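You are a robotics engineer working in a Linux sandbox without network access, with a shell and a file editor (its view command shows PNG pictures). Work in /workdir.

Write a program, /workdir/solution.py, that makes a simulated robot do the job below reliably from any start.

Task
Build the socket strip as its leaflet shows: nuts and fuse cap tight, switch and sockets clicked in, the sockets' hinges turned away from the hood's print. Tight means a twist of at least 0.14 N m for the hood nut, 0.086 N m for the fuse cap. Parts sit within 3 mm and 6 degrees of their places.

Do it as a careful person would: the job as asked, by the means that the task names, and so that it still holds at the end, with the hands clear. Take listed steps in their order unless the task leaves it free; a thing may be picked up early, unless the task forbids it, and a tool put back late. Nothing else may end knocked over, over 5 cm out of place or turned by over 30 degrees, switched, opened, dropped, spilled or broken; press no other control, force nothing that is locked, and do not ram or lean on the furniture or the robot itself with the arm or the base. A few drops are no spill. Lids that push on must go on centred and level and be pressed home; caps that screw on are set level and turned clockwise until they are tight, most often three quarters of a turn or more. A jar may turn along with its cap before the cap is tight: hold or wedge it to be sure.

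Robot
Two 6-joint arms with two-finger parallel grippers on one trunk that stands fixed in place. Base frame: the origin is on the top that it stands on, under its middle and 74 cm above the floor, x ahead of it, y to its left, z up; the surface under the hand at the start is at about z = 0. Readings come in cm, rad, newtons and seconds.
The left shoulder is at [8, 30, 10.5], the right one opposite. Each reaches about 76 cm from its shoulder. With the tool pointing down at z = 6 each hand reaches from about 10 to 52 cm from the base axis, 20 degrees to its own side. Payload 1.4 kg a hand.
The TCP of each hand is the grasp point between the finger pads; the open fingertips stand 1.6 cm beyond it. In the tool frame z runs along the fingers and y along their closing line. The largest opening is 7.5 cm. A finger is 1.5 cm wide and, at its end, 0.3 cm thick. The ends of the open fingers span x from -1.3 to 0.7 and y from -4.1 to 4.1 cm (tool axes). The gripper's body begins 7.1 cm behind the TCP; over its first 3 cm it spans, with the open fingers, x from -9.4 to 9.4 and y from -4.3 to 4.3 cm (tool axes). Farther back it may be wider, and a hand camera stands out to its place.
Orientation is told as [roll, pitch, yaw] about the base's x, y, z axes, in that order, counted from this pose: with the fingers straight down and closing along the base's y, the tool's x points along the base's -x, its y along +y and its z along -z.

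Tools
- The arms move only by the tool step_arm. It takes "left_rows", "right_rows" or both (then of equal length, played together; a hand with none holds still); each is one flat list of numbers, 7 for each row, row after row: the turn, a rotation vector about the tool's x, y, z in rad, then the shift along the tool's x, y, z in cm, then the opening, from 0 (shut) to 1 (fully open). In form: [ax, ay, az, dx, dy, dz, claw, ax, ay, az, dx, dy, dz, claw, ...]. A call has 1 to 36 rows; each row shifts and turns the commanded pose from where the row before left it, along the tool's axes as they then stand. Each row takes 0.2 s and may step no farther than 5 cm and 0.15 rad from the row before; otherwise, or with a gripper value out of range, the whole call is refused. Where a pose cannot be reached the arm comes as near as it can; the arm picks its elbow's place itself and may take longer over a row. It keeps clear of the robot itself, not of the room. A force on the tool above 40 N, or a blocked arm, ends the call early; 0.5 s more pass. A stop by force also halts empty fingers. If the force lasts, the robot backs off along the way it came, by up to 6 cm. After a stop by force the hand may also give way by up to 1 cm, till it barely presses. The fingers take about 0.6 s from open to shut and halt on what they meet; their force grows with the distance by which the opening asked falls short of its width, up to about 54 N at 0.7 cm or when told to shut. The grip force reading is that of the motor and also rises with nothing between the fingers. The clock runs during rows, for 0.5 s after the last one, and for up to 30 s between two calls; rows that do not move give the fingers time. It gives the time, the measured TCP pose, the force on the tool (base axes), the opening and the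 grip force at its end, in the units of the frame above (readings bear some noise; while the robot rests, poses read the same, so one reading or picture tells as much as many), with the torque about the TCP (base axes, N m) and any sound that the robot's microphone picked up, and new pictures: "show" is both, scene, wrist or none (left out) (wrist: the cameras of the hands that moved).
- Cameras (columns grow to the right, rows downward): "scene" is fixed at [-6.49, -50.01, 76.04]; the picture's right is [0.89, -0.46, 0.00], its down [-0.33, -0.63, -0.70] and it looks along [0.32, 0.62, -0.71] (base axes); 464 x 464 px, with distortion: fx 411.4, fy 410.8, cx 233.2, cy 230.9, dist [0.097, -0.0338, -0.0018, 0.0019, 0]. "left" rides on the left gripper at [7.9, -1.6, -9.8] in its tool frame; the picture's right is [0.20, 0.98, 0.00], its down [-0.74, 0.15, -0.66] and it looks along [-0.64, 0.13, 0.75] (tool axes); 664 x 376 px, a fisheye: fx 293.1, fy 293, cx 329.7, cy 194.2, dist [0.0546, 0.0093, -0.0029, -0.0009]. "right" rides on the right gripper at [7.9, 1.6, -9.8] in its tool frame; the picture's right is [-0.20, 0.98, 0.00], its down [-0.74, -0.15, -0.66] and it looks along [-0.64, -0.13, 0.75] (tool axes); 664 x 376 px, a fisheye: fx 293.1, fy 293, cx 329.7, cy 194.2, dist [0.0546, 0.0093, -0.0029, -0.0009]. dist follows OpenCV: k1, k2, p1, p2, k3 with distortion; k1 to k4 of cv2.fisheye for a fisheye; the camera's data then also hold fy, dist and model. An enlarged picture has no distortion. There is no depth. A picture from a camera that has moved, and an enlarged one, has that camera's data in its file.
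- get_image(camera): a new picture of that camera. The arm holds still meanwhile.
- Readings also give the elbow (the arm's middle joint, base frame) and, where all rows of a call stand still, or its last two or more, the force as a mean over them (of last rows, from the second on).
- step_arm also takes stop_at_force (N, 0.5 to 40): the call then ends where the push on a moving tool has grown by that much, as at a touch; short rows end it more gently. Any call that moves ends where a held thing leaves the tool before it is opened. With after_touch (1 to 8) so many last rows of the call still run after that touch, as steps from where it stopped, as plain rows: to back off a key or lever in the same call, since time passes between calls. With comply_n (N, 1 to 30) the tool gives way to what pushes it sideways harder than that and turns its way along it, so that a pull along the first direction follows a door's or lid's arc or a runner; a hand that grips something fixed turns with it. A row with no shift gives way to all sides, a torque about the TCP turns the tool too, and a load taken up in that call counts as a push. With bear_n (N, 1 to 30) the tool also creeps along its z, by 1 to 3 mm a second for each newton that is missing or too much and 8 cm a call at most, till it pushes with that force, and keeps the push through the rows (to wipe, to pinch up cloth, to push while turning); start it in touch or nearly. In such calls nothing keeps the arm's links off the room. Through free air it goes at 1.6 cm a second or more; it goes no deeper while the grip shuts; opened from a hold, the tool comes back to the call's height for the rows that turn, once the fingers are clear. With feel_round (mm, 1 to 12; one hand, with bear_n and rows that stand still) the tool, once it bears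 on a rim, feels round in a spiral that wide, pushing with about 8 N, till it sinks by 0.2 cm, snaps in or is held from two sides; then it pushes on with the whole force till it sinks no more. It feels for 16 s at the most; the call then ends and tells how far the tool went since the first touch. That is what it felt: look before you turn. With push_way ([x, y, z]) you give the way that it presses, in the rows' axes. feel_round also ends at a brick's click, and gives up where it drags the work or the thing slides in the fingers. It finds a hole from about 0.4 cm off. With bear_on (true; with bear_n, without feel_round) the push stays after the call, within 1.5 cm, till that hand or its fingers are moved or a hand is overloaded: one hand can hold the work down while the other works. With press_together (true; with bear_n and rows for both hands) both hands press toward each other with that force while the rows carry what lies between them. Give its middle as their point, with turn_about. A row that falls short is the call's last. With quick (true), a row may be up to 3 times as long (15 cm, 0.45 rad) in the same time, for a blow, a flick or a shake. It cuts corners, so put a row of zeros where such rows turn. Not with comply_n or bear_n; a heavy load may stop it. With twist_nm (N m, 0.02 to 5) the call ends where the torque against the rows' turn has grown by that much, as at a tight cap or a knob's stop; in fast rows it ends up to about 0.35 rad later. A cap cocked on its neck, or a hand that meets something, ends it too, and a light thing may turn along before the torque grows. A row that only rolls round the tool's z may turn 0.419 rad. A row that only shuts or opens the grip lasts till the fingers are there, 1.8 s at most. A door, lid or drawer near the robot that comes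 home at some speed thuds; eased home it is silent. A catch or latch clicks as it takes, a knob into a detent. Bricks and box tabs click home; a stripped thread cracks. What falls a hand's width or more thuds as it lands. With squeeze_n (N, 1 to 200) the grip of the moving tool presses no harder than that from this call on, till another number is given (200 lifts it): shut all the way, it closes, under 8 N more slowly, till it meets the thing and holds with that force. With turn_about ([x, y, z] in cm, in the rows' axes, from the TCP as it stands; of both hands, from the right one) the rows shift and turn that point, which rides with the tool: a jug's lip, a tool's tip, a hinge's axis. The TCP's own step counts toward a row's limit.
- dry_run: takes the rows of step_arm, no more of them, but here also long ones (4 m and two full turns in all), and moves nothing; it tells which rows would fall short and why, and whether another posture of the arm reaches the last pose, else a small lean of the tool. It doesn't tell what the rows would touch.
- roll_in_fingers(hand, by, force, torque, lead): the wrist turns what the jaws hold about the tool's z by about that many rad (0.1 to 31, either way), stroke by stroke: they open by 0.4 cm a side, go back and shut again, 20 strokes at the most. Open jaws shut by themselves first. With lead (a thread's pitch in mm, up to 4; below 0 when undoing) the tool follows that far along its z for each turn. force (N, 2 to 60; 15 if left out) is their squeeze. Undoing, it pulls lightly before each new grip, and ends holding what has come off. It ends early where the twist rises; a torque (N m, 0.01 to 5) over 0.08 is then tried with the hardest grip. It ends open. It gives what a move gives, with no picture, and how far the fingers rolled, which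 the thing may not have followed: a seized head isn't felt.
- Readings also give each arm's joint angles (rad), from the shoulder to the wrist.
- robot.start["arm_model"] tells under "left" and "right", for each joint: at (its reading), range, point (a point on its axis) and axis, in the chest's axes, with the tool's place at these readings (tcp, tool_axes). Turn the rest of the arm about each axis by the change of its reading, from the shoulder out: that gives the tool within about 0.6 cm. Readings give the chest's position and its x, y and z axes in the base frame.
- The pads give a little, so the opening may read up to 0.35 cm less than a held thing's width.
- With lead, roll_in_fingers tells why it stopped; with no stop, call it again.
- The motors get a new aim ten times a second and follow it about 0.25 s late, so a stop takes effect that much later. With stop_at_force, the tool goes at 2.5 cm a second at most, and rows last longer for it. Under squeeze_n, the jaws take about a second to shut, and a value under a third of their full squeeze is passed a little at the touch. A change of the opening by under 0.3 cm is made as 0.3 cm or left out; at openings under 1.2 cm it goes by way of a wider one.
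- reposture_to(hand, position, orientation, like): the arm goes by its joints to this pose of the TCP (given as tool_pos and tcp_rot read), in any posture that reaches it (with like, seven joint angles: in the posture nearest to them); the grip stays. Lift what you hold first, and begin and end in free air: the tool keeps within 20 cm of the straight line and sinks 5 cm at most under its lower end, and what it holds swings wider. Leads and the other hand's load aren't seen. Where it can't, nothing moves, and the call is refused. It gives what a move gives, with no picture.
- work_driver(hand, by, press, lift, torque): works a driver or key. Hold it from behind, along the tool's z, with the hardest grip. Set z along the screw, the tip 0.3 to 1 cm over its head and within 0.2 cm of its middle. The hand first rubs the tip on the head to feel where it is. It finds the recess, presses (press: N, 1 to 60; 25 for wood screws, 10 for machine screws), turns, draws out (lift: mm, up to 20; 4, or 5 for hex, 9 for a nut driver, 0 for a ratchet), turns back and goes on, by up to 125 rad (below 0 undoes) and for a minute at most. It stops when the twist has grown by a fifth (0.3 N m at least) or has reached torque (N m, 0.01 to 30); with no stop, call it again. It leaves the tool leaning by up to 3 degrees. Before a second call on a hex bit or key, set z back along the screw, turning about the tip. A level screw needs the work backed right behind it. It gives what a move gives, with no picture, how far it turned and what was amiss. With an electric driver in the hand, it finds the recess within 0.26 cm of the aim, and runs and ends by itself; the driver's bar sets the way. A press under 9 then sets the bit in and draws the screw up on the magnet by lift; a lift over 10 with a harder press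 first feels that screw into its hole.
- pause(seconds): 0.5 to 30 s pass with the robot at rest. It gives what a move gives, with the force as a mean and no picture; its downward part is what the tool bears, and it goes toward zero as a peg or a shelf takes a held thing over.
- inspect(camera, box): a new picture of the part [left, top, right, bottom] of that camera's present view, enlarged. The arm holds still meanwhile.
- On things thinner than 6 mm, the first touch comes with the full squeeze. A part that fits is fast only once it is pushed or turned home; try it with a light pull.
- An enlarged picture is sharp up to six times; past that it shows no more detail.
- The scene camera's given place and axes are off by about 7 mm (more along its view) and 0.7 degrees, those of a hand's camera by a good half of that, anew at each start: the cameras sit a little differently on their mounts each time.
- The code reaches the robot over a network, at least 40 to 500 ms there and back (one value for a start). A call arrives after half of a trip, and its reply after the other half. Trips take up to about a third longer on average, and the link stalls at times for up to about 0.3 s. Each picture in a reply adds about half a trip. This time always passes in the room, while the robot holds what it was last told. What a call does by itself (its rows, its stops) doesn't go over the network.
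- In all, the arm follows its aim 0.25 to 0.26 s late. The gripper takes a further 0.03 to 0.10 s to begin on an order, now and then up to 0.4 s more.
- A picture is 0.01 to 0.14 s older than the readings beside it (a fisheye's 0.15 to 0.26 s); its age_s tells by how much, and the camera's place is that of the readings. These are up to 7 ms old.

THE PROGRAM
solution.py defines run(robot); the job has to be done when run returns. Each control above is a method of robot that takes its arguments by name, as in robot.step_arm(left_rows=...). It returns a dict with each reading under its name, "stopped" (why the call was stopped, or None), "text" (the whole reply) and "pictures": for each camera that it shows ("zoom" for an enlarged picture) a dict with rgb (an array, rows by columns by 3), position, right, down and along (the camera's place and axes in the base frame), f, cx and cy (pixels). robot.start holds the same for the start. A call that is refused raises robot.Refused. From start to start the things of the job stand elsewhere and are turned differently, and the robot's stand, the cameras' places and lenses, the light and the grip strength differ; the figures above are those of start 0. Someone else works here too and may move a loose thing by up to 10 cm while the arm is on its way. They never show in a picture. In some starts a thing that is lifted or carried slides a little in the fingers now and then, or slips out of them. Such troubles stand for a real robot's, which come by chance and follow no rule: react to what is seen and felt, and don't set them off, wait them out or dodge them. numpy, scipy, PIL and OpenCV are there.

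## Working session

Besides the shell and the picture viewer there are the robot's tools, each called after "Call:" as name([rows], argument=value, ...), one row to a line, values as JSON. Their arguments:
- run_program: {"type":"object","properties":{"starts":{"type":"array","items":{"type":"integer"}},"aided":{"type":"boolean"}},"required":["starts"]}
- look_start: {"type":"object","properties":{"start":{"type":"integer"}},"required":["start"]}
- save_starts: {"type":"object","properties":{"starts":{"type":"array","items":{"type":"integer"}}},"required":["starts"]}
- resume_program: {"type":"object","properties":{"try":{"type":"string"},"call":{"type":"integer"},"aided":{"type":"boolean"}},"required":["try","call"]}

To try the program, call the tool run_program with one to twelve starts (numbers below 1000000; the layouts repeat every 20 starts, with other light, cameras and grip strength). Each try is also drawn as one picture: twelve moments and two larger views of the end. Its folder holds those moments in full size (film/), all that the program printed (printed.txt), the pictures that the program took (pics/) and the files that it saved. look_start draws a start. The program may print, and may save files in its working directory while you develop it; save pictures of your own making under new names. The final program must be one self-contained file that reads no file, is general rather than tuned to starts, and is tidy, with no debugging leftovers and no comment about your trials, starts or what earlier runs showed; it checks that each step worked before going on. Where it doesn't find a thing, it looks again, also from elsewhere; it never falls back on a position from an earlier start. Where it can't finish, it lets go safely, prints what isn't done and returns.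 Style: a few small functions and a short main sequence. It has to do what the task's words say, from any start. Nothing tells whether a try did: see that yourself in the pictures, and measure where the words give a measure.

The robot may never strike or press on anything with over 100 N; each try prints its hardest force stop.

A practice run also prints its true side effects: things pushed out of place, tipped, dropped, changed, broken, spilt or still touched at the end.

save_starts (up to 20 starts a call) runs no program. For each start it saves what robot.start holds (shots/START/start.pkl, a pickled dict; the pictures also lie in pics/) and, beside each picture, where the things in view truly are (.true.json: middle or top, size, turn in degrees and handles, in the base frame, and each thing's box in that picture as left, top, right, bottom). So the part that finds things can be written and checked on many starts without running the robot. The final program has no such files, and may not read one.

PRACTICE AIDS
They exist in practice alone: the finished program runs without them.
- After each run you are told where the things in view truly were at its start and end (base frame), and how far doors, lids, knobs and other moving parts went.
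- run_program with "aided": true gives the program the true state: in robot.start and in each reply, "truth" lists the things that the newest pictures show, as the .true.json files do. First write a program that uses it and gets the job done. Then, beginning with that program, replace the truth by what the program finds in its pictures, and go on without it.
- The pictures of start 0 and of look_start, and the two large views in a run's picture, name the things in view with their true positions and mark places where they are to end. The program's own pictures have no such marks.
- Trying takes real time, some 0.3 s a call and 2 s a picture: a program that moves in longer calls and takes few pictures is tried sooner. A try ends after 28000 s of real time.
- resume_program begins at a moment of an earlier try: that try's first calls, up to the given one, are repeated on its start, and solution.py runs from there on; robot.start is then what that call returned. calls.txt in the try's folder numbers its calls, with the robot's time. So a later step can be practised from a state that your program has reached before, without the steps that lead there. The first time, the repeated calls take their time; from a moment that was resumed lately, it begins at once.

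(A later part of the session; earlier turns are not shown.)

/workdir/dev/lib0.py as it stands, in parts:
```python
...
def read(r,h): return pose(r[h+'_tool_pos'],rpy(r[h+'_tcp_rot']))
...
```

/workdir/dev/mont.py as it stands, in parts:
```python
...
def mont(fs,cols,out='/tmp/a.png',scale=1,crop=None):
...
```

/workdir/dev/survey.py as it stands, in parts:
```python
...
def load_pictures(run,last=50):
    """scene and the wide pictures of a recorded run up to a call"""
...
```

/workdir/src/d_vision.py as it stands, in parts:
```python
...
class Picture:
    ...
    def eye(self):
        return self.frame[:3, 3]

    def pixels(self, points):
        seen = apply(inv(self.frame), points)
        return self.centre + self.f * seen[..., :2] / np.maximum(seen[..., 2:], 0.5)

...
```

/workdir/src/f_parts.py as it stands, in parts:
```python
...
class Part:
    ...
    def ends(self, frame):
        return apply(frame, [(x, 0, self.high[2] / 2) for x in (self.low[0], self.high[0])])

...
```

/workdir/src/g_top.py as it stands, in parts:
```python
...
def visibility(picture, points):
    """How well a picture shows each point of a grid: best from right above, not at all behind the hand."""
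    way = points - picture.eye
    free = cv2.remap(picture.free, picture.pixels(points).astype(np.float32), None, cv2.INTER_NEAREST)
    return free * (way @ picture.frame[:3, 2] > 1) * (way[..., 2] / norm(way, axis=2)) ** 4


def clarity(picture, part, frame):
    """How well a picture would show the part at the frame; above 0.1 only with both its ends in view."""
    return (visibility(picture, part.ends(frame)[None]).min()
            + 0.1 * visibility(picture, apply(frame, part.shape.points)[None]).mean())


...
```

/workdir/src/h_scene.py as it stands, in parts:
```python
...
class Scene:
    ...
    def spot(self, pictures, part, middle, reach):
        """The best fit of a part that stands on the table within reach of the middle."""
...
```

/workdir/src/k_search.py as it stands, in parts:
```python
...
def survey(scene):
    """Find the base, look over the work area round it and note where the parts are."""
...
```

```bash
cd /workdir; cat src/l_*.py src/m_*.py src/n_*.py src/o_*.py
```

```text
# ---------------------------------------------------------------- picking and placing

SQUEEZE = {"fuse": 15, "hood": 30}
HARDEST = 200


def in_fingers(arm, along, turn):
    """The covariance of the load's pose: it can slide along the pads and turn about the closing line."""
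    back = np.kron(np.eye(2), arm.grip[:3, :3].T)
    return back @ leeway([along, 0.07, 0.6 * along], [0.2 + 0.25 * turn, turn, 0.5 + 0.25 * turn]) @ back.T


def measure_load(scene, picture, along, turn):
    """Fit the part in the hand; a good fit corrects the grip."""
    arm = picture.arm
    fit = scene.match(picture, Body(arm.load.shape, picture.tool @ arm.grip), in_fingers(arm, along, turn))
    if fit.quality > GOOD:
        arm.grip = inv(picture.tool) @ fit.frame
    return fit.quality > GOOD


def look_at_load(scene, arm):
    """Find how the load lies in the fingers, even if it has slid."""
    part = arm.load
    picture = arm.picture(apply(arm.tool @ arm.grip, (part.low + part.high) / 2), max(part.radius + 1.5, 4))
    return measure_load(scene, picture, 0.2, 1) or measure_load(scene, picture, 0.6, 10)


def grasp(arm, tool, width, squeeze):
    """Bring the open fingers round something that is so wide, and close them."""
    move(arm, shift(z=0.25) @ tool)
    settle(arm, tool, 0.12, 2)
    if norm((arm.tool - tool)[:3, 3]) > 0.5:
        arm.snags.append(arm.read)
        raise Failure(f"the {arm.hand} hand does not get to its grip")
    set_fingers(arm, 0, squeeze_n=squeeze)
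    if abs(arm.width + 0.05 - width) > 0.4:
        set_fingers(arm, min(max(width, arm.width) + 1, WIDEST))
        raise Failure(f"the {arm.hand} fingers missed their grip")


def reach_for(scene, part, grip, least):
    """Bring the open hand over a part; returns whether that is seen where it was thought to be."""
    before, tool = part.frame, tool_for(grip.hold, grip.tilt, grip.lean)
    grip.arm.opening = grip.gape
    travel(grip.arm, raised(grip.arm, part.frame @ tool, part.frame[2, 3] + part.high[2] + 1))
    if not confirm(scene, grip.arm, part, least):
        search(scene, part)
        return False
    return part.is_near(before, 1.5, 12)


def pick(scene, part, grip):
    arm = grip.arm
    grasp(arm, part.frame @ tool_for(grip.hold, grip.tilt, grip.lean), grip.hold.width, SQUEEZE.get(part.kind, 45))
    # The pads centre the part; the rest is as the hand has met it.
    ideal, met = inv(holding(part, grip)), inv(arm.tool) @ part.frame
    along, _, down = apply(met, grip.hold.tips) - apply(ideal, grip.hold.tips)
    arm.load, arm.grip = part, shift(along, 0, down) @ ideal
    if part.frame[2, 3] > 0.2:
        ease_up(arm, 2)
    travel(arm, raised(arm, arm.tool))
    if not look_at_load(scene, arm):
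        raise Failure(f"the {part.name} is not to be seen in the fingers")


def release(arm):
    """Open the fingers a little round the load."""
    part = arm.load
    part.frame, arm.load = arm.tool @ arm.grip, None
    arm.play([arm.read])
    set_fingers(arm, WIDEST if part.kind == "hood" else max(arm.width + 0.8, 1.3))


def let_go(arm):
    """Release the load and draw the fingers off it."""
    part = arm.load
    release(arm)
    ease_up(arm, apply(part.frame, part.shape.points)[:, 2].max() - lowest(arm, arm.tool) + 0.8)


def put_down(scene, arm, place):
    part = arm.load
    travel(arm, shift(z=1) @ place @ inv(arm.grip))
    arm.play(shaking(straight(arm, arm.tool, shift(z=-0.15) @ place @ inv(arm.grip), 0.2), 1.2, 0.6))
    let_go(arm)
    part.frame = flat(part.frame)


def fetch(scene, part):
    """Take the part in a grip that can seat it, by way of a free place if need be; returns the arm."""
    least = 0.8 if part.kind == "hood" else SURE
    for _ in range(7):
        for arm in scene.arms:
            if arm.load is part:
                return arm
        if part.frame is None:
            search(scene, part)
        grip, direct = choose_grip(scene, part)
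        if direct:
            part.seat = inv(scene.strip.frame) @ shift(z=-FITS[part.kind].entry) @ grip.goal
        if not reach_for(scene, part, grip, least if part.frame[2, 3] < 0.2 or part is scene.fuse else FAIR):
            least = FAIR + 0.07
            continue
        pick(scene, part, grip)
        if not direct:
            put_down(scene, grip.arm, grip.goal)
    raise Failure(f"the {part.name} cannot be brought to hand")
# ---------------------------------------------------------------- bringing parts into their seats

# Heights over the seat at which a part first meets it and at which it comes to rest, and the spacing of trial spots.
# A part with a square foot goes in with one corner first: that corner, its dips in degrees and how far inside it starts.
Fitting = namedtuple("Fitting", "entry rest spacing corner dips insets", defaults=[(0, 0)] * 3)
FITS = {
    "bar": Fitting(0.58, 0, 0),
    "gland": Fitting(1.8, 0, 0.06, (0.13, 1.29), (12, 8), (0.14, 0.25)),
    "block": Fitting(0.5, 0, 0.06, (0.9, 1.9), (10, 5), (0.25, 0.25)),
    "hood": Fitting(1.9, 0, 0.1),
    "nut": Fitting(1.7, 0.6, 0.08),
    "fuse": Fitting(2.63, 1.6, 0.06),
    "cap": Fitting(0.76, 0.55, 0.055),
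    "switch": Fitting(1.78, 0.7, 0.06, (0.98, 1.39), (8, 6), (0.25, 0.25)),
    "socket": Fitting(1.33, 0.2, 0.07),
}


def seat_picture(scene, arm, part):
    return arm.picture(apply(scene.strip.frame @ part.seat, (0, 0, 0.5 + FITS[part.kind].entry)),
                       min(max(part.radius + 2, 6), 12))


def look_at_seat(scene, arm, part, least=FAIR):
    """A picture of a part's seat, and where that is."""
    picture = seat_picture(scene, arm, part)
    scene.calibration.forget(scene.strip, 0.4, 2)
    strip = scene.measure(picture, scene.strip, least)
    if strip.quality < least:
        raise Failure("the strip is not where it was")
    return picture, strip.frame @ part.seat


def sight(scene, arm, least=FAIR):
    """Look at the load and the strip together; returns where the load's seat is."""
    picture, goal = look_at_seat(scene, arm, arm.load, least)
    if not measure_load(scene, picture, 0.1, 0.7):
        look_at_load(scene, arm)
    return goal


def seating(scene, arm, part, heights):
    """Look for a part that was let go at these heights over its seat; returns the seat and its pose from there."""
    picture, goal = look_at_seat(scene, arm, part)
    fit = best(scene.match(picture, Body(part.shape, goal @ shift(z=z)), leeway([0.23, 0.2, 0.23], 3)) for z in heights)
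    if fit.quality < FAIR:
        part.frame, part.entered = flat(goal), False
        raise Failure(f"the {part.name} is not to be seen at its seat")
    part.frame = fit.frame
    return goal, inv(goal) @ fit.frame


def trace(arm, goal, tool, places, step=0.1, size=1.2):
    """Shake the tool along a line of places; they are shifts of its pose in the goal's frame."""
    places = np.array(places, float)
    way = [np.linspace(a, b, 2 + int(norm(b - a) / step))[1:] for a, b in zip(places, places[1:])]
    arm.play(shaking([arm.solve(goal @ shift(*place) @ tool) for place in np.vstack(way)], size, size))


def approach(scene, arm):
    """Carry the load to its seat; the hood stays to one side, as it would hide the strip."""
    part = arm.load
    over = shift(z=FITS[part.kind].entry + 1) @ scene.strip.frame @ part.seat @ inv(arm.grip)
    if part.kind == "hood":
        side = scene.strip.frame[:3, 1] * np.sign(scene.strip.frame[:3, 1] @ (arm.chain.foot - over[:3, 3]))
        over = raised(arm, shift(*8 * side) @ over, 6.7)
    travel(arm, over)


def hover(scene, arm):
    """Bring the load over its seat; returns where that is. In doubt, the strip is looked for from higher up."""
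    approach(scene, arm)
    try:
        goal = sight(scene, arm, SURE)
    except Failure:
        search(scene, scene.strip)
        approach(scene, arm)
        goal = sight(scene, arm)
    if arm.load.kind == "hood":
        move(arm, raised(arm, goal @ inv(arm.grip), 6.4))
        trace(arm, goal, inv(arm.grip), [(0, 0, 6), (0, 0, FITS["hood"].entry + 0.5)], 0.3)
    return goal


def is_fast(scene, arm):
    """Pull lightly at the load and set it back; returns whether the strip came along with it."""
    def height():
        picture = seat_picture(scene, arm, arm.load)
        strip = scene.match(picture, scene.strip.body, leeway([0.2, 0.2, 0.35], [2, 2, 1]))
        return (inv(strip.frame) @ picture.tool @ arm.grip)[2, 3]
    before, start = height(), arm.tool
    ease_up(arm, 0.9)
    gained = height() - before
    arm.play(shaking(straight(arm, arm.tool, shift(z=-0.1) @ start, 0.25), 1.2, 0.8))
    return gained < 0.3


def level_way(top, bottom):
    return [shift(z=z) for z in [top] * 4 + list(np.linspace(top, bottom, 8))]


def corner_way(fit, sides):
    """Poses over the seat: a corner dips in, slides into the mouth's corner, and the part comes upright."""
    keys = np.array([(-1, 0.35, 1), (-1, -0.3, 1), (0.5, -0.35, 1), (0.6, -0.65, 0), (0.3, -0.75, 0)])
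    corner, insets, dips = np.multiply(sides, [fit.corner, fit.insets, fit.dips])
    way = []
    for share in [0] * 5 + list(np.linspace(0, 4, 30)):
        inset, z, dip = (np.interp(share, range(5), column) for column in keys.T)
        way.append(shift(*corner + inset * insets, fit.entry + z) @ spin(-dip * dips[1], dip * dips[0]) @ shift(*-corner))
    return way


def corner_ways(scene, arm, goal):
    """The ways in with a corner first for which the hand has room, the best first."""
    part, fit = arm.load, FITS[arm.load.kind]
    ways = [corner_way(fit, sides) for sides in itertools.product((1, -1), repeat=2)]
    costs = [risk(scene, arm, part, goal @ shift(z=0.15) @ way[12] @ inv(arm.grip), arm.width) for way in ways]
    upright = level_way(fit.entry + 0.4, fit.entry - 0.75)
    return [ways[index] for index in np.argsort(costs) if costs[index] < np.inf] or [upright]


def peck(arm, goal, spot, way):
    """Follow a way down on a spot of the goal with the load; returns where it has got to."""
    arm.play(shaking([arm.solve(goal @ shift(*spot) @ frame @ inv(arm.grip)) for frame in way], 1.8, 1.3))
    return (inv(goal) @ arm.tool @ arm.grip)[:3, 3]


def spiral(count, spacing):
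    return spacing * np.sqrt(count) * np.array([np.cos(2.4 * count), np.sin(2.4 * count)])


def tip_in(scene, arm, goal):
    """Get a square foot into the mouth of its seat, one corner first; returns where the seat is."""
    fit, ways = FITS[arm.load.kind], corner_ways(scene, arm, goal)
    for tries in range(8):
        peck(arm, goal, spiral(tries // 2, fit.spacing), ways[tries % len(ways)])
        goal = sight(scene, arm)
        if (inv(goal) @ arm.tool @ arm.grip)[2, 3] < fit.entry - 0.33:
            return goal
    raise Failure(f"the {arm.load.name} does not enter its seat")


def tap_round(arm, goal):
    """Tap spot after spot with the load; returns where the seat is, and whether the load went into its mouth.

    How far a small part is from the camera is seen poorly, so the height of its first touch corrects that."""
    part, fit = arm.load, FITS[arm.load.kind]
    ray = (arm.tool @ arm.mount - arm.tool @ arm.grip)[:3, 3] * (part.radius < 2)
    drop, way = min(0.6 * (fit.entry - fit.rest), 0.33), level_way(fit.entry + 0.4, fit.entry - 0.75)
    for tries in range(13 if part.kind == "cap" else 8):
        error = peck(arm, goal, spiral(max(tries - 1, 0), fit.spacing), way)[2] - fit.entry
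        if error < -(drop if tries else 1.5 * drop):
            return goal, True
        if ray.any() and (error > 0.1 or not tries):
            goal = shift(*ray * error / ray[2]) @ goal
    return goal, False


def tap_in(scene, arm, goal):
    """Get the load into the mouth of its seat; returns where that is. The cap is in once its thread holds it."""
    for _ in range(3):
        goal, entered = tap_round(arm, goal)
        if is_fast(scene, arm) if arm.load.kind == "cap" else entered:
            return goal
        goal = hover(scene, arm)
    raise Failure(f"the {arm.load.name} does not enter its seat")


def sink(arm, goal):
    """Work the load down from the mouth of its seat; returns whether it got to where it comes to rest."""
    fit, misses = FITS[arm.load.kind], 0
    place = (inv(goal) @ arm.tool @ arm.grip)[:3, 3]
    while place[2] > fit.rest + 0.2 and misses < 10:
        way = level_way(place[2] + 0.3 * (misses > 0), max(place[2] - 0.7, fit.rest - 0.4))
        reached = peck(arm, goal, place[:2] + spiral(misses, fit.spacing), way)
        place, misses = (reached, 0) if reached[2] < max(place[2] - 0.25, fit.rest + 0.2) else (place, misses + 1)
    return not misses


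def insert(scene, arm):
    """Bring the load from wherever it is into its seat; returns whether it went all the way down."""
    goal = (tip_in if any(FITS[arm.load.kind].dips) else tap_in)(scene, arm, hover(scene, arm))
    return arm.load.kind == "cap" or sink(arm, goal)
# ---------------------------------------------------------------- the ways in which parts are fitted

TWIST = 0.2  # N m at which a nut or the cap is left
SNAP_FORCES = (34, 40, 44)


def lay_bar(scene, arm, part):
    """Set a bar on its slots and nudge it till its own weight drops it in, one end after the other."""
    goal, side = hover(scene, arm), np.sign(arm.grip[0, 0])
    held = inv(arm.grip)
    tool = pointing((held[0, 3], 0, 0.85 + FINGERTIP), heading(held @ DOWN))
    x, touch = -0.2 * side, held[2, 3] + FITS["bar"].entry - tool[2, 3]
    trace(arm, goal, tool, [(x, 0, touch + 1), (x, 0, touch + 0.4), (x, 0, touch - 0.1)], 0.07, 1.6)
    arm.load = None
    for _ in range(6):
        set_fingers(arm, 1.0)
        trace(arm, goal, tool, [(x, y, 0) for y in (0, 0.6, -0.6, 0.6, 0)], 0.12)
        goal, off = seating(scene, arm, part, [0.3])
        if off[2, 3] < 0.36 and abs(off[2, 0]) < 0.024 and abs(off[0, 3]) < 0.15:
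            return ease_up(arm, 1.5)
        side = -np.sign(off[2, 0]) if abs(off[2, 0]) > 0.024 else -np.sign(off[0, 3])
        x = (inv(goal) @ arm.tool)[0, 3] - tool[0, 3]
        push = side * 0.55 - off[0, 3] if abs(off[2, 0]) > 0.024 else side * 0.35 - off[0, 3]
        set_fingers(arm, 0, squeeze_n=6)
        trace(arm, goal, tool, [(x, 0, 0), (x + push, 0, 0)], 0.08)
        x += push - 0.15 * side
    raise Failure(f"the {part.name} does not drop into its slots")


def set_in(scene, arm, part):
    """Fit a part that its own weight takes home."""
    insert(scene, arm)
    let_go(arm)
    _, off = seating(scene, arm, part, [0, 0.5])
    if norm(off[:2, 3]) > 0.3 or off[2, 3] > 0.3:
        raise Failure(f"the {part.name} has not gone home")


def set_hood(scene, arm, part):
    if not insert(scene, arm):
        raise Failure("the hood does not go down")
    scene.strip.frame = flat(arm.tool @ arm.grip @ inv(part.seat))
    let_go(arm)


def start_in(scene, arm, part):
    """Leave the part in its seat to be fastened, unless it is there from an earlier attempt."""
    if not part.entered:
        insert(scene, arm)
        let_go(arm)
        part.entered = True


def come_over(arm, tool):
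    if norm((arm.tool - tool)[:2, 3]) > 2:
        travel(arm, tool)


def stroke(arm, point, width, yaws):
    """Grip a knob at the point and turn it through the yaws, pressing down so that the strip cannot turn along.

    Returns whether the twist rose on the way."""
    now = np.mean(yaws) + wrap(heading(arm.tool @ DOWN) - np.mean(yaws))
    back = np.linspace(now, yaws[0], 2 + int(abs(now - yaws[0]) / 8))
    arm.play([arm.solve(pointing(point, yaw)) for yaw in back] + shaking([arm.solve(pointing(point, yaws[0]))] * 5, 1.8, 0.6))
    set_fingers(arm, 0, squeeze_n=HARDEST)
    if abs(arm.width + 0.1 - width) > 0.4:
        raise Failure("the fingers missed the knob")
    route = [pushing(arm, arm.solve(pointing(point, yaw)), 22) for yaw in yaws]
    arm.play(route[:1] * 2)
    stopped = not arm.play(route, twist_nm=TWIST)
    arm.play([arm.read])
    set_fingers(arm, width + 1.2)
    return stopped


def screw_on(scene, arm, part):
    """Fit a nut or the cap: it is tight when it is down and the twist rises again at once in a slow stroke."""
    hold, stopped = HOLDS[part.kind][0], False
    start_in(scene, arm, part)
    arm.opening = hold.width + 1.2
    over = apply(scene.strip.frame @ part.seat, (0, 0, 2.6 + FINGERTIP))
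    come_over(arm, pointing(over, yaw_span(arm, over)[1]))
    for count in range(24):
        if stopped or count % 4 == 0:
            goal, off = seating(scene, arm, part, [0, 0.4])
            point = apply(goal, (0, 0, hold.tips[2] + 0.1 + FINGERTIP))
            first, *_, last = yaw_span(arm, point)
        if not stopped or off[2, 3] > 0.3:
            stopped = stroke(arm, point, hold.width, np.arange(first, last, -7.5))
        elif stopped := stroke(arm, point, hold.width, np.arange(50, -50, -3) + (first + last) / 2):
            return ease_up(arm, 2.3)
    raise Failure(f"the {part.name} does not get tight")


def snap(scene, arm):
    """Press the load home till it holds against a light pull."""
    for force in SNAP_FORCES:
        press(arm, force)
        if is_fast(scene, arm):
            return let_go(arm)
    raise Failure(f"the {arm.load.name} does not click in")


def snap_socket(scene, arm, _):
    insert(scene, arm)
    set_fingers(arm, 0, squeeze_n=HARDEST)
    snap(scene, arm)


def snap_switch(scene, arm, part):
    """The switch is carried by its rim, but pressed home by its top, with the fingertips on the rim."""
    tool = tool_for(Hold((0, 0, 2.1), heading(inv(arm.grip) @ DOWN), 2.4))
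    start_in(scene, arm, part)
    arm.opening = 4
    come_over(arm, scene.strip.frame @ part.seat @ shift(z=1.5) @ tool)
    goal, off = seating(scene, arm, part, [0.1, 0.6])
    grasp(arm, goal @ shift(z=max(off[2, 3], 0)) @ tool, 2.4, HARDEST)
    arm.load, arm.grip = part, inv(arm.tool) @ part.frame
    snap(scene, arm)


FITTERS = {"bar": lay_bar, "gland": set_in, "block": set_in, "hood": set_hood, "nut": screw_on, "fuse": set_in,
           "cap": screw_on, "switch": snap_switch, "socket": snap_socket}
# ---------------------------------------------------------------- the job


def take_stock(scene, part):
    """After a mishap: get the hands up and clear, note a part that has left the fingers, and find the strip again."""
    for arm in scene.arms:
        if arm.load and part.entered:
            release(arm)
        elif arm.load and arm.width < HOLDS[part.kind][0].width / 3:
            part.frame, arm.load = flat(arm.tool @ arm.grip), None
        if not arm.load and arm.opening < arm.width:
            set_fingers(arm, min(arm.width + 1, WIDEST))
        if lowest(arm, arm.tool) < 6:
            ease_up(arm, min(6.5 - lowest(arm, arm.tool), 3))
            travel(arm, raised(arm, arm.tool))
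    search(scene, scene.strip)


def mount(scene, part):
    arm = None
    for attempt in range(5):
        try:
            if attempt:
                take_stock(scene, part)
            arm = arm if part.entered else fetch(scene, part)
            FITTERS[part.kind](scene, arm, part)
            return scene.seat(part)
        except (Failure, scene.robot.Refused) as failure:
            print(f"{part.name}: {failure}")
    raise Failure(f"the {part.name} could not be fitted")


def withdraw(scene):
    """Put down whatever is still held and fold the arms up."""
    for arm in scene.arms:
        with contextlib.suppress(Failure, scene.robot.Refused):
            if arm.load:
                put_down(scene, arm, max(free_places(scene, arm.load), key=lambda place: arm.room(place @ inv(arm.grip))))
            park(arm)


def run(robot):
    scene = Scene(robot)
    try:
        survey(scene)
        for part in scene.kit:
            mount(scene, part)
        print("The socket strip is built.")
    except (Failure, robot.Refused) as failure:
        print(f"Stopped: {failure}. Not fitted:", ", ".join(part.name for part in scene.kit if part not in scene.seated))
    withdraw(scene)
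```

```bash
cd /workdir; cat dev/harness.py dev/fake.py dev/survey.py dev/build.py dev/mock.py
```

```text
# dev helpers for runs: exec after prod.py
import re,pickle,time,traceback
KIND={'strip base':'base','brown bus bar':'brown bar','green bus bar':'green bar','blue bus bar':'blue bar','terminal block':'block','strip gland':'gland','strip hood':'hood','cartridge fuse':'fuse','hood nut':'nut','snap-in socket':'socket','rocker switch':'switch','fuse cap':'cap'}
def part_frame(t):
    n=KIND[t['name']]; F=shift(*t['centre'][:2])@spin(z=t['yaw'])
    if n=='gland': F=F@spin(z=90)@shift(x=1.31)
    if n=='fuse': F=F@shift(z=.4)
    return F
def aided(scene,things):
    for t in things:
        if t['name'] in KIND:
            for p in scene.parts:
                if p.name==KIND[t['name']] and p.frame is None:
                    p.frame=part_frame(t); scene.calibration.forget(p,.3,3)
                    if p.kind=='fuse': scene.holder.frame=flat(p.frame); scene.calibration.forget(scene.holder,.3,3)
                    break
    x,y=scene.strip.frame[:2,3]
    if scene.workplace is None: scene.set_workplace(shift(49.6,6.3) if x<28 else shift(54.8,11.5 if y<17 else 21.5 if y<25 else 31.5))
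    scene.spots=[(x+a,y+b,0) for b,w in((28,1),(10,-1),(-8,1),(-26,-1)) for a in(-18,-2,14)[::w]]
def _pack(r):
    r=dict(r); r['pictures']={k:dict(v,rgb=cv2.imencode('.png',v['rgb'],[16,1])[1]) for k,v in (r.get('pictures') or {}).items()}; return r
def _unpack(r):
    for v in r['pictures'].values(): v['rgb']=cv2.imdecode(v['rgb'],1)
    return r
def heard(text): return [l for l in text.split('\n') if l.strip() and not re.match(r'(t|left_[\w ]+|right_[\w ]+|chest \w+|truth|(left|right) joints allow.*):',l)]
class Tap:
    """wraps the robot: counts and logs calls"""
    def __init__(s,robot,first=0,quiet=False):
        s.robot=robot; s.start=robot.start; s.Refused=robot.Refused; s.n=first; s.t=0; s.truth=None; s.quiet=quiet
        s.f=open('trace.txt','w'); s.log=open('/dev/null' if quiet else 'log.pkl','wb'); pickle.dump(_pack(robot.start),s.log)
        global TAP; TAP=s
    def __getattr__(s,name):
        f=getattr(s.robot,name)
        def call(**k):
            try: r=f(**k)
            except s.Refused as e:
                s.n+=1; pickle.dump((s.n,name,k,str(e)),s.log); s.say('REFUSED',name,e); res('REFUSED',name,str(e)[:200]); raise
            s.truth=r.get('truth') or s.truth; s.n+=1; s.t=r.get('t',s.t)
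            if not s.quiet: pickle.dump((s.n,name,k,_pack(r)),s.log); s.log.flush()
            if name not in('inspect','get_image'):
                h='left' if 'left_rows' in k or k.get('hand')=='left' else 'right'
                o={a:(len(b)//7 if 'rows' in a else b) for a,b in k.items() if a not in('position','orientation')}
                s.say(name,o,'t',r.get('t'),r.get(h+'_tool_pos'),'F',r.get(h+'_ft_force'),'w',r.get(h+'_gripper_width'),' | '.join(heard(r['text']))[:400])
                if name=='step_arm' and (r['stopped'] and 'twist' not in r['stopped'] or 'sound' in r['text'] or 'out of reach' in r['text']): res('   !',' | '.join(heard(r['text']))[:200])
            return r
        return call
    def say(s,*a): print(f'[{s.n}]',*a,file=s.f,flush=True)
TAP=None
def res(*a):
    if TAP: print(f'[{TAP.n} {TAP.t:.0f}s]',*a,file=open('res.txt','a')); TAP.say('RES',*a)
def vec(F):
    e=twist(F); return '(%+.0f %+.0f %+.0f|%+.1f %+.1f %+.1f)'%(*e[:3]*100,*np.degrees(e[3:]))
def at(F): return 'None' if F is None else '(%.1f %.1f %.1f|%.0f)'%(*F[:3,3],heading(F))
def state(scene):
    P=scene.parts; C=scene.calibration
    return dict(start=scene.first,arms=[{k:(P.index(v) if k=='load' and v else v) for k,v in a.__dict__.items() if k not in('robot','chain','lens')} for a in scene.arms],
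        frames=[p.frame for p in P],seats=[p.seat for p in P],seated=[P.index(p) for p in scene.seated],spread=C.spread.copy(),last=[C.last[a] for a in scene.arms],
        station=scene.workplace,spots=scene.spots,extra={k:v for k,v in scene.__dict__.items() if isinstance(v,(int,float,np.ndarray))})
def checkpoint(scene,name=''):
    if not TAP.quiet: pickle.dump(state(scene),open(f'state{TAP.n}.pkl','wb'))
    res('==== CHECKPOINT',name)
def restore(robot,st):
    now=robot.start; robot.start=st['start']; scene=Scene(robot); P=scene.parts
    for a,d,l in zip(scene.arms,st['arms'],st['last']):
        a.__dict__.update(d); a.load=P[d['load']] if d['load'] is not None else None; scene.calibration.last[a]=l
    for p,s in zip(P,st['seats']): p.seat=s
    for i in st['seated']: scene.seat(P[i])
    for p,f in zip(P,st['frames']): p.frame=f
    scene.calibration.spread=st['spread']; scene.set_workplace(st['station']); scene.spots=st['spots']; scene.__dict__.update(st['extra'])
    return scene
def resume(robot,run,n,quiet=False): return restore(Tap(robot,n,quiet),pickle.load(open(f'/workdir/runs/{run}/state{n}.pkl','rb')))
def hook(name,owner=None):
    def deco(g):
        f=getattr(owner,name) if owner else globals()[name]
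        def w(*a,**k): return g(f,*a,**k)
        if owner: setattr(owner,name,w)
        else:
            globals()[name]=w
            for k,v in FITTERS.items():
                if v is f: FITTERS[k]=w
    return deco
@hook('__init__',Scene)
def _(f,self,robot): f(self,robot); self.first=dict(robot.start)
DRAW=True
@hook('match',Scene)
def _(f,self,picture,body,spread):
    fit=f(self,picture,body,spread)
    if TAP and DRAW:
        name=([p.name for p in self.parts if p.shape is body.shape] or ['x'])[0]; d=twist(inv(body.frame)@fit.frame)
        TAP.say(f'  fit {name} q={fit.quality:.2f} n={fit.count} d={d[:3].round(2)} {np.degrees(d[3:]).round(1)}')
        b=body._replace(frame=fit.frame); picture.im=draw(picture,b,self.around(picture,b),getattr(picture,'im',None),k=1)
        cv2.imwrite(f'fit{picture.n:04d}.jpg',picture.im[...,::-1],[1,90])
    return fit
@hook('picture',Arm)
def _(f,self,*a):
    p=f(self,*a); p.n=TAP.n if TAP else 0; return p
def mute(f,*a,**k):
    global DRAW; old,DRAW=DRAW,False
    try: return f(*a,**k)
    finally: DRAW=old
@hook('spot',Scene)
def _(f,self,pictures,part,*a):
    fit=mute(f,self,pictures,part,*a)
    if TAP: TAP.say(f'  spot {part.name} q={fit.quality:.2f} n={fit.count}',at(fit.frame))
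    return fit
@hook('place',Scene)
def _(f,self,part,*a): mute(f,self,part,*a); res('place',part.name,at(part.frame))
@hook('find_fingers')
def _(f,p):
    m=p.arm.mount; ok=f(p); res('fingers',p.arm.hand,ok,vec(inv(m)@p.arm.mount)); return ok
@hook('sight')
def _(f,scene,arm,*a):
    b0=scene.strip.frame; g=f(scene,arm,*a)
    res('  sight',vec(inv(g)@arm.tool@arm.grip),'base',(scene.strip.frame-b0)[:2,3].round(1),'w',arm.width); return g
@hook('seating')
def _(f,scene,arm,part,heights):
    b0=scene.strip.frame; g,o=f(scene,arm,part,heights); res('  seating',vec(o),'base',(scene.strip.frame-b0)[:2,3].round(1)); return g,o
@hook('pick')
def _(f,scene,part,grip):
    res('pick',part.name,at(part.frame),grip.arm.hand,'cost %.1f'%grip.cost,'yaw',grip.hold.yaw,'tilt',grip.tilt,'lean',grip.lean,'to',at(grip.goal)); f(scene,part,grip)
    res('   grip off',vec(holding(part,grip)@grip.arm.grip),'w',grip.arm.width)
@hook('reach_for')
def _(f,scene,part,grip,least):
    b=part.frame; ok=f(scene,part,grip,least)
    if not ok: res('   ELSEWHERE',part.name,at(b),'->',at(part.frame))
    return ok
@hook('find_workplace')
def _(f,scene,pics): f(scene,pics); res('workplace',at(scene.workplace))
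@hook('peck')
def _(f,arm,*a):
    p=f(arm,*a); res('    peck %+.0f %+.0f %+.0f F%.0f'%(*p*100,arm.reading('ft_force')[2])); return p
@hook('stroke')
def _(f,arm,point,width,yaws):
    s=f(arm,point,width,yaws); res('    stroke %.0f..%.0f'%(yaws[0],yaws[-1]),'STOP at %.0f'%heading(arm.tool@DOWN) if s else ''); return s
@hook('is_fast')
def _(f,scene,arm):
    s=f(scene,arm); res('  fast',s); return s
@hook('search')
def _(f,scene,part): res('SEARCH',part.name); return f(scene,part)
@hook('mount')
def _(f,scene,part): checkpoint(scene,part.name); return f(scene,part)
@hook('__init__',Failure)
def _(f,self,*a):
    f(self,*a)
    if 'too short' not in a[0] and 'rise' not in a[0]: res('FAILURE',*a)
_run=run
def run(robot):
    t0=time.process_time(); _run(Tap(robot)); res('END cpu %.0f'%(time.process_time()-t0))
def go_on(scene):
    try:
        for part in scene.kit:
            if part not in scene.seated: mount(scene,part)
        print('built')
    except Failure as e: print('Stopped',e)
    withdraw(scene); res('END')
# replays a recorded run: Fake(run,first) answers each call after `first` with the recorded reply
class Done(Exception): pass
def read_log(run):
    f=open(f'/workdir/runs/{run}/log.pkl','rb')
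    while True:
        try: yield pickle.load(f)
        except EOFError: return
class Fake:
    class Refused(Exception): pass
    def __init__(s,run,first=0,last=10**9):
        s.log=read_log(run); s.start=_unpack(next(s.log)); s.first=first; s.last=last
    def __getattr__(s,name):
        def call(**k):
            for n,nm,kk,r in s.log:
                if n>s.last: break
                if n>s.first:
                    assert nm==name,(n,nm,name)
                    if isinstance(r,str): raise s.Refused(r)
                    return _unpack(r)
            raise Done
        return call
def replay(run,first,last):
    """scene after replaying from a checkpoint (or the start) up to call last; also the frames of the stack"""
    os.makedirs('/tmp/rp',exist_ok=True); os.chdir('/tmp/rp'); open('res.txt','w')
    try:
        if first: scene=resume(Fake(run,first,last),run,first,True); go_on(scene)
        else: scene=Scene(Tap(Fake(run,0,last),0,True)); survey(scene); go_on(scene)
    except Done as e:
        tb=e.__traceback__; stack={}
        while tb: stack[tb.tb_frame.f_code.co_name]=tb.tb_frame.f_locals; tb=tb.tb_next
        return scene,stack
    return scene,{}
# offline: recorded surveys
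exec(open('/workdir/dev/prod.py').read()); exec(open('/workdir/dev/harness.py').read()); exec(open('/workdir/dev/fake.py').read())
def load_pictures(run,last=50):
    """scene and the wide pictures of a recorded run up to a call"""
    if run.startswith('013'):
        D=pickle.load(open(f'/workdir/runs/{run}/log.pkl','rb')); start=D['start']; log=[(0,*e) for e in D['log']]
    else:
        log=read_log(run); start=_unpack(next(log)); log=((n,nm,k,_unpack(r)) for n,nm,k,r in itertools.takewhile(lambda e:e[0]<=last,log) if not isinstance(r,str))
    class R: pass
    R.start=start; scene=Scene(R); arms={a.hand:a for a in scene.arms}; pics=[]
    for n,name,k,r in log:
        if 'left_tool_pos' in r:
            for a in arms.values(): a.note(r)
        if name=='inspect' and k['camera'] in arms: pics.append(HandPicture(arms[k['camera']],r['pictures']['zoom'])); pics[-1].n=n
    for a in scene.arms:
        z=[p for p in pics if p.arm is a]; p=max(z,key=lambda p:p.f) if run.startswith('013') else z[0]; find_fingers(p); pics.remove(p)
    for p in pics: p.update()
    return scene,pics
def topview(pics,z,x0,x1,y0,y1,s=8):
    X,Y=np.meshgrid(np.arange(x1,x0,-1/s),np.arange(y1,y0,-1/s),indexing='ij'); P=np.stack([X,Y,np.full_like(X,z)],-1)
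    best=np.zeros(X.shape); out=np.zeros((*X.shape,3),np.uint8)
    for p in pics:
        w=visibility(p,P); c=cv2.remap(p.rgb,p.pixels(P).astype(np.float32),None,cv2.INTER_LINEAR); out[w>best]=c[w>best]; best=np.maximum(best,w)
    im=out; ov=im.copy()
    for x in range(int(np.ceil(x0/10))*10,int(x1),10): cv2.line(ov,(0,int((x1-x)*s)),(9999,int((x1-x)*s)),(255,0,0)); cv2.putText(im,str(x),(2,int((x1-x)*s)-2),0,.45,(255,255,0))
    for y in range(int(np.ceil(y0/10))*10,int(y1),10): cv2.line(ov,(int((y1-y)*s),0),(int((y1-y)*s),9999),(255,0,0)); cv2.putText(im,str(y),(int((y1-y)*s)+2,12),0,.45,(255,255,0))
    return cv2.addWeighted(im,.7,ov,.3,0)
# python3 dev/build.py [clean|log]: writes solution.py
import glob,sys,ast,builtins,symtable
parts=[open(f).read().strip('\n') for f in sorted(glob.glob('/workdir/src/[a-z]_*.py'))]
text='\n\n\n'.join(parts)+'\n'
top=symtable.symtable(text,'s','exec'); known={s.get_name() for s in top.get_symbols() if s.is_assigned() or s.is_imported() or s.is_namespace()}|set(dir(builtins)); used=set()
def walk(t):
    for s in t.get_symbols():
        if s.is_referenced() and (s.is_global() or t is top):
            used.add(s.get_name())
            if s.get_name() not in known: print('UNDEFINED',s.get_name(),'in',t.get_name())
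    for c in t.get_children(): walk(c)
walk(top); print('unused:',sorted(known-used-set(dir(builtins))),'lines',text.count('\n'),'longest',max(map(len,text.split('\n'))))
mode=sys.argv[1] if sys.argv[1:] else ''
if mode=='clean': open('/workdir/solution.py','w').write(text)
if mode=='log':
    prod=open('/workdir/dev/prod.py').read(); draw=prod[prod.index('np.set_print'):prod.index('def truth')]
    open('/workdir/solution.py','w').write(text+'\n\n'+draw+open('/workdir/dev/harness.py').read())
# logic-only dry run: perfect kinematics, no contact, perfect fits
exec(open('/workdir/dev/prod.py').read()); exec(open('/workdir/dev/harness.py').read())
class Mock:
    class Refused(Exception): pass
    def __init__(s,n):
        s.start=pickle.load(open(f'/workdir/shots/{n}/start.pkl','rb')); s.r={k:v for k,v in s.start.items() if k!='pictures'}; s.t=0; s.n=dict(step=0,inspect=0,dry=0)
        s.ch={h:Chain(s.start,h) for h in('left','right')}; s.cmd={}; s.q={}
        for h in s.ch: s.q[h]=np.array(s.r[h+'_joint angles'])[JOINTS]; s.cmd[h]=s.ch[h].tool(s.q[h])
        s.r.update(stopped=None,text='',pictures={}); s.width=1; s.twist=0
    def step_arm(s,**k):
        h='left' if 'left_rows' in k else 'right'; rows=np.reshape(k[h+'_rows'],(-1,7)); assert 1<=len(rows)<=36 and np.isfinite(rows).all()
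        for r in rows:
            assert norm(r[:3])<=.15 and norm(r[3:6])<=5 and 0<=r[6]<=1,r
            s.cmd[h]=s.cmd[h]@pose(r[3:6],r[:3])
        q=s.ch[h].polish(s.cmd[h],s.ch[h].solve(s.cmd[h])); F=s.cmd[h]; s.t+=.2*len(rows)+.8; s.n['step']+=1
        j=np.zeros(7); j[JOINTS]=q; s.r.update({h+'_joint angles':j,h+'_tool_pos':F[:3,3],h+'_tcp_rot':Rotation.from_matrix((F@DOWN)[:3,:3]).as_euler('xyz'),h+'_gripper_width':rows[-1,6]*7.5 or s.width,'t':s.t})
        s.twist+='twist_nm' in k
        return dict(s.r,stopped='twist' if 'twist_nm' in k and s.twist%10 in(9,0) else None)
    def reposture_to(s,**k): return dict(s.r)
    def dry_run(s,**k):
        rows=np.reshape(list(k.values())[0],(-1,7)); assert len(rows)<=36,len(rows); s.n['dry']+=1; return dict(text='ok')
    def inspect(s,camera,box):
        assert 0<=box[0]<box[2]<=664 and 0<=box[1]<box[3]<=376,box; s.n['inspect']+=1
        return dict(text='',pictures=dict(zoom=dict(rgb=np.full((664,664,3),120,np.uint8),f=500.,cx=332.,cy=332.)))
if __name__=='__main__':
    n=int(sys.argv[1]); os.makedirs('/tmp/rp',exist_ok=True); os.chdir('/tmp/rp'); open('res.txt','w'); M=Mock(n); scene=Scene(Tap(M,0,True)); aided(scene,truth(n))
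    Scene.match=lambda self,picture,body,spread: Fit(body.frame,.85,100,inv(spread)*4)
    @hook('grasp')
    def _(f,arm,tool,width,sq): M.width=width; return f(arm,tool,width,sq)
    @hook('is_fast')
    def _(f,*a): f(*a); return True
    for A in scene.arms: A.reset_aim(); park(A)
    for p in scene.spots[::-1]+[None]: res('view',p,[(x.arm.hand,x.eye.round(),x.tool[:3,3].round(),x.tool[:3,2].round(1)) for x in view(scene,[p] if p else scene.strip.ends(scene.strip.frame))])
    for part in scene.kit:
        if part.frame is not None: mount(scene,part)
    withdraw(scene); print(M.t,M.n)
```

```bash
cd /workdir; cat dev/prod.py dev/mont.py dev/plan_all.py; for n in 121 127 136; do echo == $n; cat runs/036_start$n/res.txt | head -40; grep -E 'spot|fit ' runs/036_start$n/trace.txt | head -40; done; ls runs/036_start121 | head -30; du -sh runs; df -h /workdir | tail -1
```

```text
# loads the production modules into the caller's globals:  exec(open('/workdir/dev/prod.py').read())
import glob,pickle,json,sys,os,time
sys.path.insert(0,'/workdir/dev')
_src=globals().get('SRC','/workdir/src')
for _f in sorted(glob.glob(_src+'/[a-z]_*.py')): exec(compile(open(_f).read(),_f,'exec'))
from mont import mont
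np.set_printoptions(precision=3,suppress=True,linewidth=200)
def draw(pic,body,others=(),im=None,k=1.5,gain=1.):
    if im is None: im=cv2.convertScaleAbs(cv2.resize(pic.rgb,None,fx=k,fy=k,interpolation=cv2.INTER_CUBIC),alpha=gain)
    e=outline(pic,body,others,spacing=4,limit=3000)
    if len(e.points)<2: return im
    o,s=edge_offsets(pic,body.frame,e,3); ok=(s*np.exp(-.5*(o/1.6)**2)).max(1)
    for p,g in zip((pic.pixels(apply(body.frame,e.points))+.5)*k-.5,ok):
        cv2.circle(im,tuple(np.round(p*16).astype(int)),12,(0,255,255) if g>.3 else (255,0,255),-1,cv2.LINE_AA,4)
    return im
def truth(s):
    out=[]
    for c in ('scene','left','right'):
        for t in json.load(open(f'/workdir/shots/{s%20}/pics/000_{c}.true.json'))['things']:
            if not any(o['name']==t['name'] and o['centre']==t['centre'] for o in out): out.append(t)
    return out
class Recorder:
    """wraps the robot and logs every call"""
    def __init__(s,robot): s.robot=robot; s.start=robot.start; s.Refused=robot.Refused; s.log=[]
    def __getattr__(s,name):
        f=getattr(s.robot,name)
        def call(**k):
            r=f(**k); s.log.append((name,k,dict(r))); return r
        return call
    def save(s,**extra): pickle.dump(dict(start=dict(s.start),log=s.log,**extra),open('log.pkl','wb'))
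import sys,glob
from PIL import Image, ImageDraw
def mont(fs,cols,out='/tmp/a.png',scale=1,crop=None):
    ims=[Image.open(f).convert('RGB') if isinstance(f,str) else Image.fromarray(f) for f in fs]
    if crop: ims=[i.crop(crop) for i in ims]
    ims=[i.resize((int(i.width*scale),int(i.height*scale)),Image.LANCZOS) for i in ims]
    w=max(i.width for i in ims);h=max(i.height for i in ims)
    W=Image.new('RGB',(w*cols,h*((len(ims)+cols-1)//cols)))
    for k,i in enumerate(ims):
        if isinstance(fs[k],str): ImageDraw.Draw(i).text((2,2),fs[k].split('/')[-1][:-4],fill=(255,255,0))
        W.paste(i,((k%cols)*w,(k//cols)*h))
    W.save(out)
if __name__=='__main__':
    mont(sys.argv[3:],int(sys.argv[1]),scale=float(sys.argv[2]))
exec(open('/workdir/dev/prod.py').read()); exec(open('/workdir/dev/harness.py').read())
def world(s):
    class R: start=pickle.load(open(f'/workdir/shots/{s%20}/start.pkl','rb')); Refused=KeyError
    scene=Scene(R); aided(scene,truth(s)); return scene
can_reach=lambda scene,arm,tool: bool(way_to(arm,tool))
def plan(s,verbose=False):
    scene=world(s); out=[]; t0=time.process_time()
    if s>=20:
        g=np.random.default_rng(s)
        for p in scene.parts:
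            if p.frame is not None and p is not scene.fuse: p.frame=shift(*g.normal(0,.8 if p is scene.strip else .35,2))@p.frame@spin(z=g.normal(0,2))
        scene.fuse.frame=scene.holder.frame@shift(z=.4) if scene.holder.frame is not None else None
        for a in scene.arms: a.error[:6]=g.normal(0,1,6)*[.01,.02,.025,.06,.03,.04]; a.error[6:]=-a.chain.motion(a.read)[1][:3]@a.error[:6]
    for part in scene.kit:
        if part.frame is None: out.append(part.kind+'?'); scene.seat(part); continue
        txt=part.kind[:3]+':'
        for k in range(3):
            try: g,direct=choose_grip(scene,part)
            except Failure as e: txt+='NONE(%s)'%e; break
            if direct: txt+=g.arm.hand[0].upper()+'%.0f'%g.cost+('t%d'%g.tilt if g.tilt else ''); break
            txt+='%s%d,%d/%.0f>'%(g.arm.hand[0],g.tilt,g.lean,g.cost); part.frame=g.goal
        out.append(txt); scene.seat(part)
    return f'{s} '+' '.join(out)+' cpu%.0f'%(time.process_time()-t0)
if __name__=='__main__':
    from multiprocessing import Pool
    for l in Pool(2).imap(plan,[int(a) for a in sys.argv[1:]] or range(20)): print(l,flush=True)
== 121
[3 3s] fingers left True (-3 +31 +28|+0.2 +0.2 +0.1)
[6 7s] fingers right True (-43 +11 +18|+0.0 +0.3 -0.2)
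[6 7s] SEARCH base
[78 172s] FAILURE the base is not to be seen
[79 176s] END cpu 27
[9]   spot base q=0.28 n=1083 (33.5 22.9 -0.4|-91)
[13]   spot base q=0.88 n=864 (33.8 15.4 -0.4|-86)
[17]   spot base q=0.86 n=1195 (34.4 14.8 0.4|-90)
[20]   spot base q=0.89 n=1133 (34.6 15.5 0.2|-90)
[23]   spot base q=0.17 n=1255 (32.9 27.1 1.6|-91)
[26]   spot base q=0.24 n=620 (44.6 2.9 -3.7|4)
[29]   spot base q=0.22 n=992 (28.6 41.7 -0.2|-2)
[33]   spot base q=0.14 n=867 (26.7 -38.1 3.1|2)
[37]   spot base q=0.48 n=1082 (34.0 10.3 1.8|-91)
[41]   spot base q=0.85 n=1245 (34.4 16.0 0.7|-87)
[45]   spot base q=0.88 n=1204 (34.4 15.3 0.3|-90)
[48]   spot base q=0.76 n=799 (34.8 17.8 0.4|-91)
[52]   spot base q=0.89 n=913 (35.0 15.7 0.7|-87)
[55]   spot base q=0.82 n=887 (35.0 15.4 0.1|-88)
[59]   spot base q=0.13 n=1270 (33.2 28.0 -0.0|86)
[63]   spot base q=0.43 n=972 (34.0 12.0 0.9|-86)
[67]   spot base q=0.84 n=802 (33.6 16.3 -0.7|-90)
[70]   spot base q=0.83 n=457 (34.1 14.7 -0.9|-87)
[74]   spot base q=0.08 n=1171 (19.4 34.9 -1.3|-14)
[78]   spot base q=0.10 n=1029 (27.4 -43.6 0.0|-47)
== 127
[3 4s] fingers left True (+4 +16 -57|-0.1 +0.3 +0.2)
[6 8s] fingers right True (-37 +33 -26|-0.1 +0.2 +0.1)
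[6 8s] SEARCH base
[71 163s] FAILURE the base is not to be seen
[72 170s] END cpu 27
[9]   spot base q=0.45 n=858 (32.1 10.4 0.1|-95)
[13]   spot base q=0.51 n=1139 (30.9 19.1 0.8|-91)
[17]   spot base q=0.83 n=1221 (32.3 13.2 -0.0|-95)
[20]   spot base q=0.86 n=935 (32.2 13.3 0.1|-95)
[23]   spot base q=0.84 n=1193 (32.4 13.4 -0.0|-95)
[26]   spot base q=0.81 n=948 (32.6 13.0 0.1|-95)
[29]   spot base q=0.08 n=1260 (34.2 32.1 1.0|67)
[33]   spot base q=0.12 n=1108 (25.2 -20.3 0.3|-178)
[37]   spot base q=0.00 n=0 None
[41]   spot base q=0.13 n=1270 (25.6 -20.6 1.8|-176)
[45]   spot base q=0.32 n=947 (33.1 20.4 -0.3|-95)
[49]   spot base q=0.82 n=1033 (31.8 15.3 1.5|-92)
[53]   spot base q=0.84 n=1141 (32.5 13.2 -0.1|-95)
[57]   spot base q=0.62 n=709 (34.3 18.2 0.5|-99)
[61]   spot base q=0.14 n=1132 (36.8 38.2 1.0|63)
[64]   spot base q=0.08 n=1063 (28.9 0.4 2.2|67)
[67]   spot base q=0.17 n=553 (16.0 68.7 -1.3|-174)
[71]   spot base q=0.19 n=687 (32.3 -39.3 3.7|-176)
== 136
[3 3s] fingers left False (-0 +0 +0|-0.0 -0.0 -0.0)
[4 3s] fingers left False (-0 +0 +0|-0.0 -0.0 -0.0)
[5 3s] fingers left False (-0 +0 +0|-0.0 -0.0 -0.0)
[5 3s] FAILURE the left camera does not show its fingers
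[6 6s] END cpu 0
calls.txt
film
film.png
log.pkl
pics
printed.txt
res.txt
solution.py
trace.txt
5.2G	runs
/dev/vda        252G  6.7G   75G   9% /
```

```bash
cd /workdir; export OMP_NUM_THREADS=1; cat > /tmp/t1.py <<'E'
exec(open('/workdir/dev/survey.py').read())
scene,pics=load_pictures('036_start121',56)
ims=[]
for p in pics:
    if p.n in (13,17,20,41,45,52):
        fit=scene.spot([p],scene.strip,np.array([34,15,0]),18)
        e=scene.strip.ends(fit.frame)
        print(p.n,p.arm.hand,p.eye.round(1),p.frame[:3,2].round(2),p.f,fit.quality,visibility(p,e[None]),p.pixels(e).round(),clarity(p,scene.strip,fit.frame))
        im=p.rgb.copy(); im[p.free==0]//=2
        for q in p.pixels(e): cv2.circle(im,tuple(q.astype(int)),6,(255,0,0),2)
        ims.append(im)
mont(ims,3,scale=.7)
E
python3 /tmp/t1.py; ls runs/036_start136/pics; python3 dev/mont.py 3 0.7 runs/036_start136/pics/*zoom*.png; cp /tmp/a.png /tmp/b.png; python3 /tmp/t1.py >/dev/null
```

```text
13 right [32.8  6.1 26. ] [ 0.11 -0.44 -0.89] 331.4 0.8811717461181937 [[0.    0.836]] [[ 638. -715.]
 [ 340.  275.]] 0.03100668176143131
17 left [33.8 17.4 26.3] [-0.34 -0.3  -0.89] 331.4 0.860813075016395 [[0.    0.364]] [[ 66. -11.]
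 [514. 302.]] 0.06583457987852102
20 left [18.7 18.5 25.9] [ 0.81 -0.15 -0.56] 331.4 0.8908763454462596 [[0.302 0.211]] [[564. 181.]
 [153. 228.]] 0.24739180366983493
41 right [35.   8.4 26.1] [-0.43  0.15 -0.89] 331.4 0.8544965024376311 [[0.227 0.761]] [[ 45. 264.]
 [508. 123.]] 0.28478382840184785
45 left [20.1  9.2 26.1] [ 0.72  0.4  -0.57] 331.4 0.8791586874771611 [[0.178 0.407]] [[468. 286.]
 [ 85.  64.]] 0.21331490074086837
52 right [12.   1.4 26.2] [ 0.8   0.51 -0.33] 331.4 0.8889269986164181 [[0.071 0.225]] [[436. 240.]
 [125. 157.]] 0.08761214006208895
000_left.json
000_left.png
000_right.json
000_right.png
000_scene.json
000_scene.png
003_zoom.json
003_zoom.png
004_zoom.json
004_zoom.png
005_zoom.json
005_zoom.png
```

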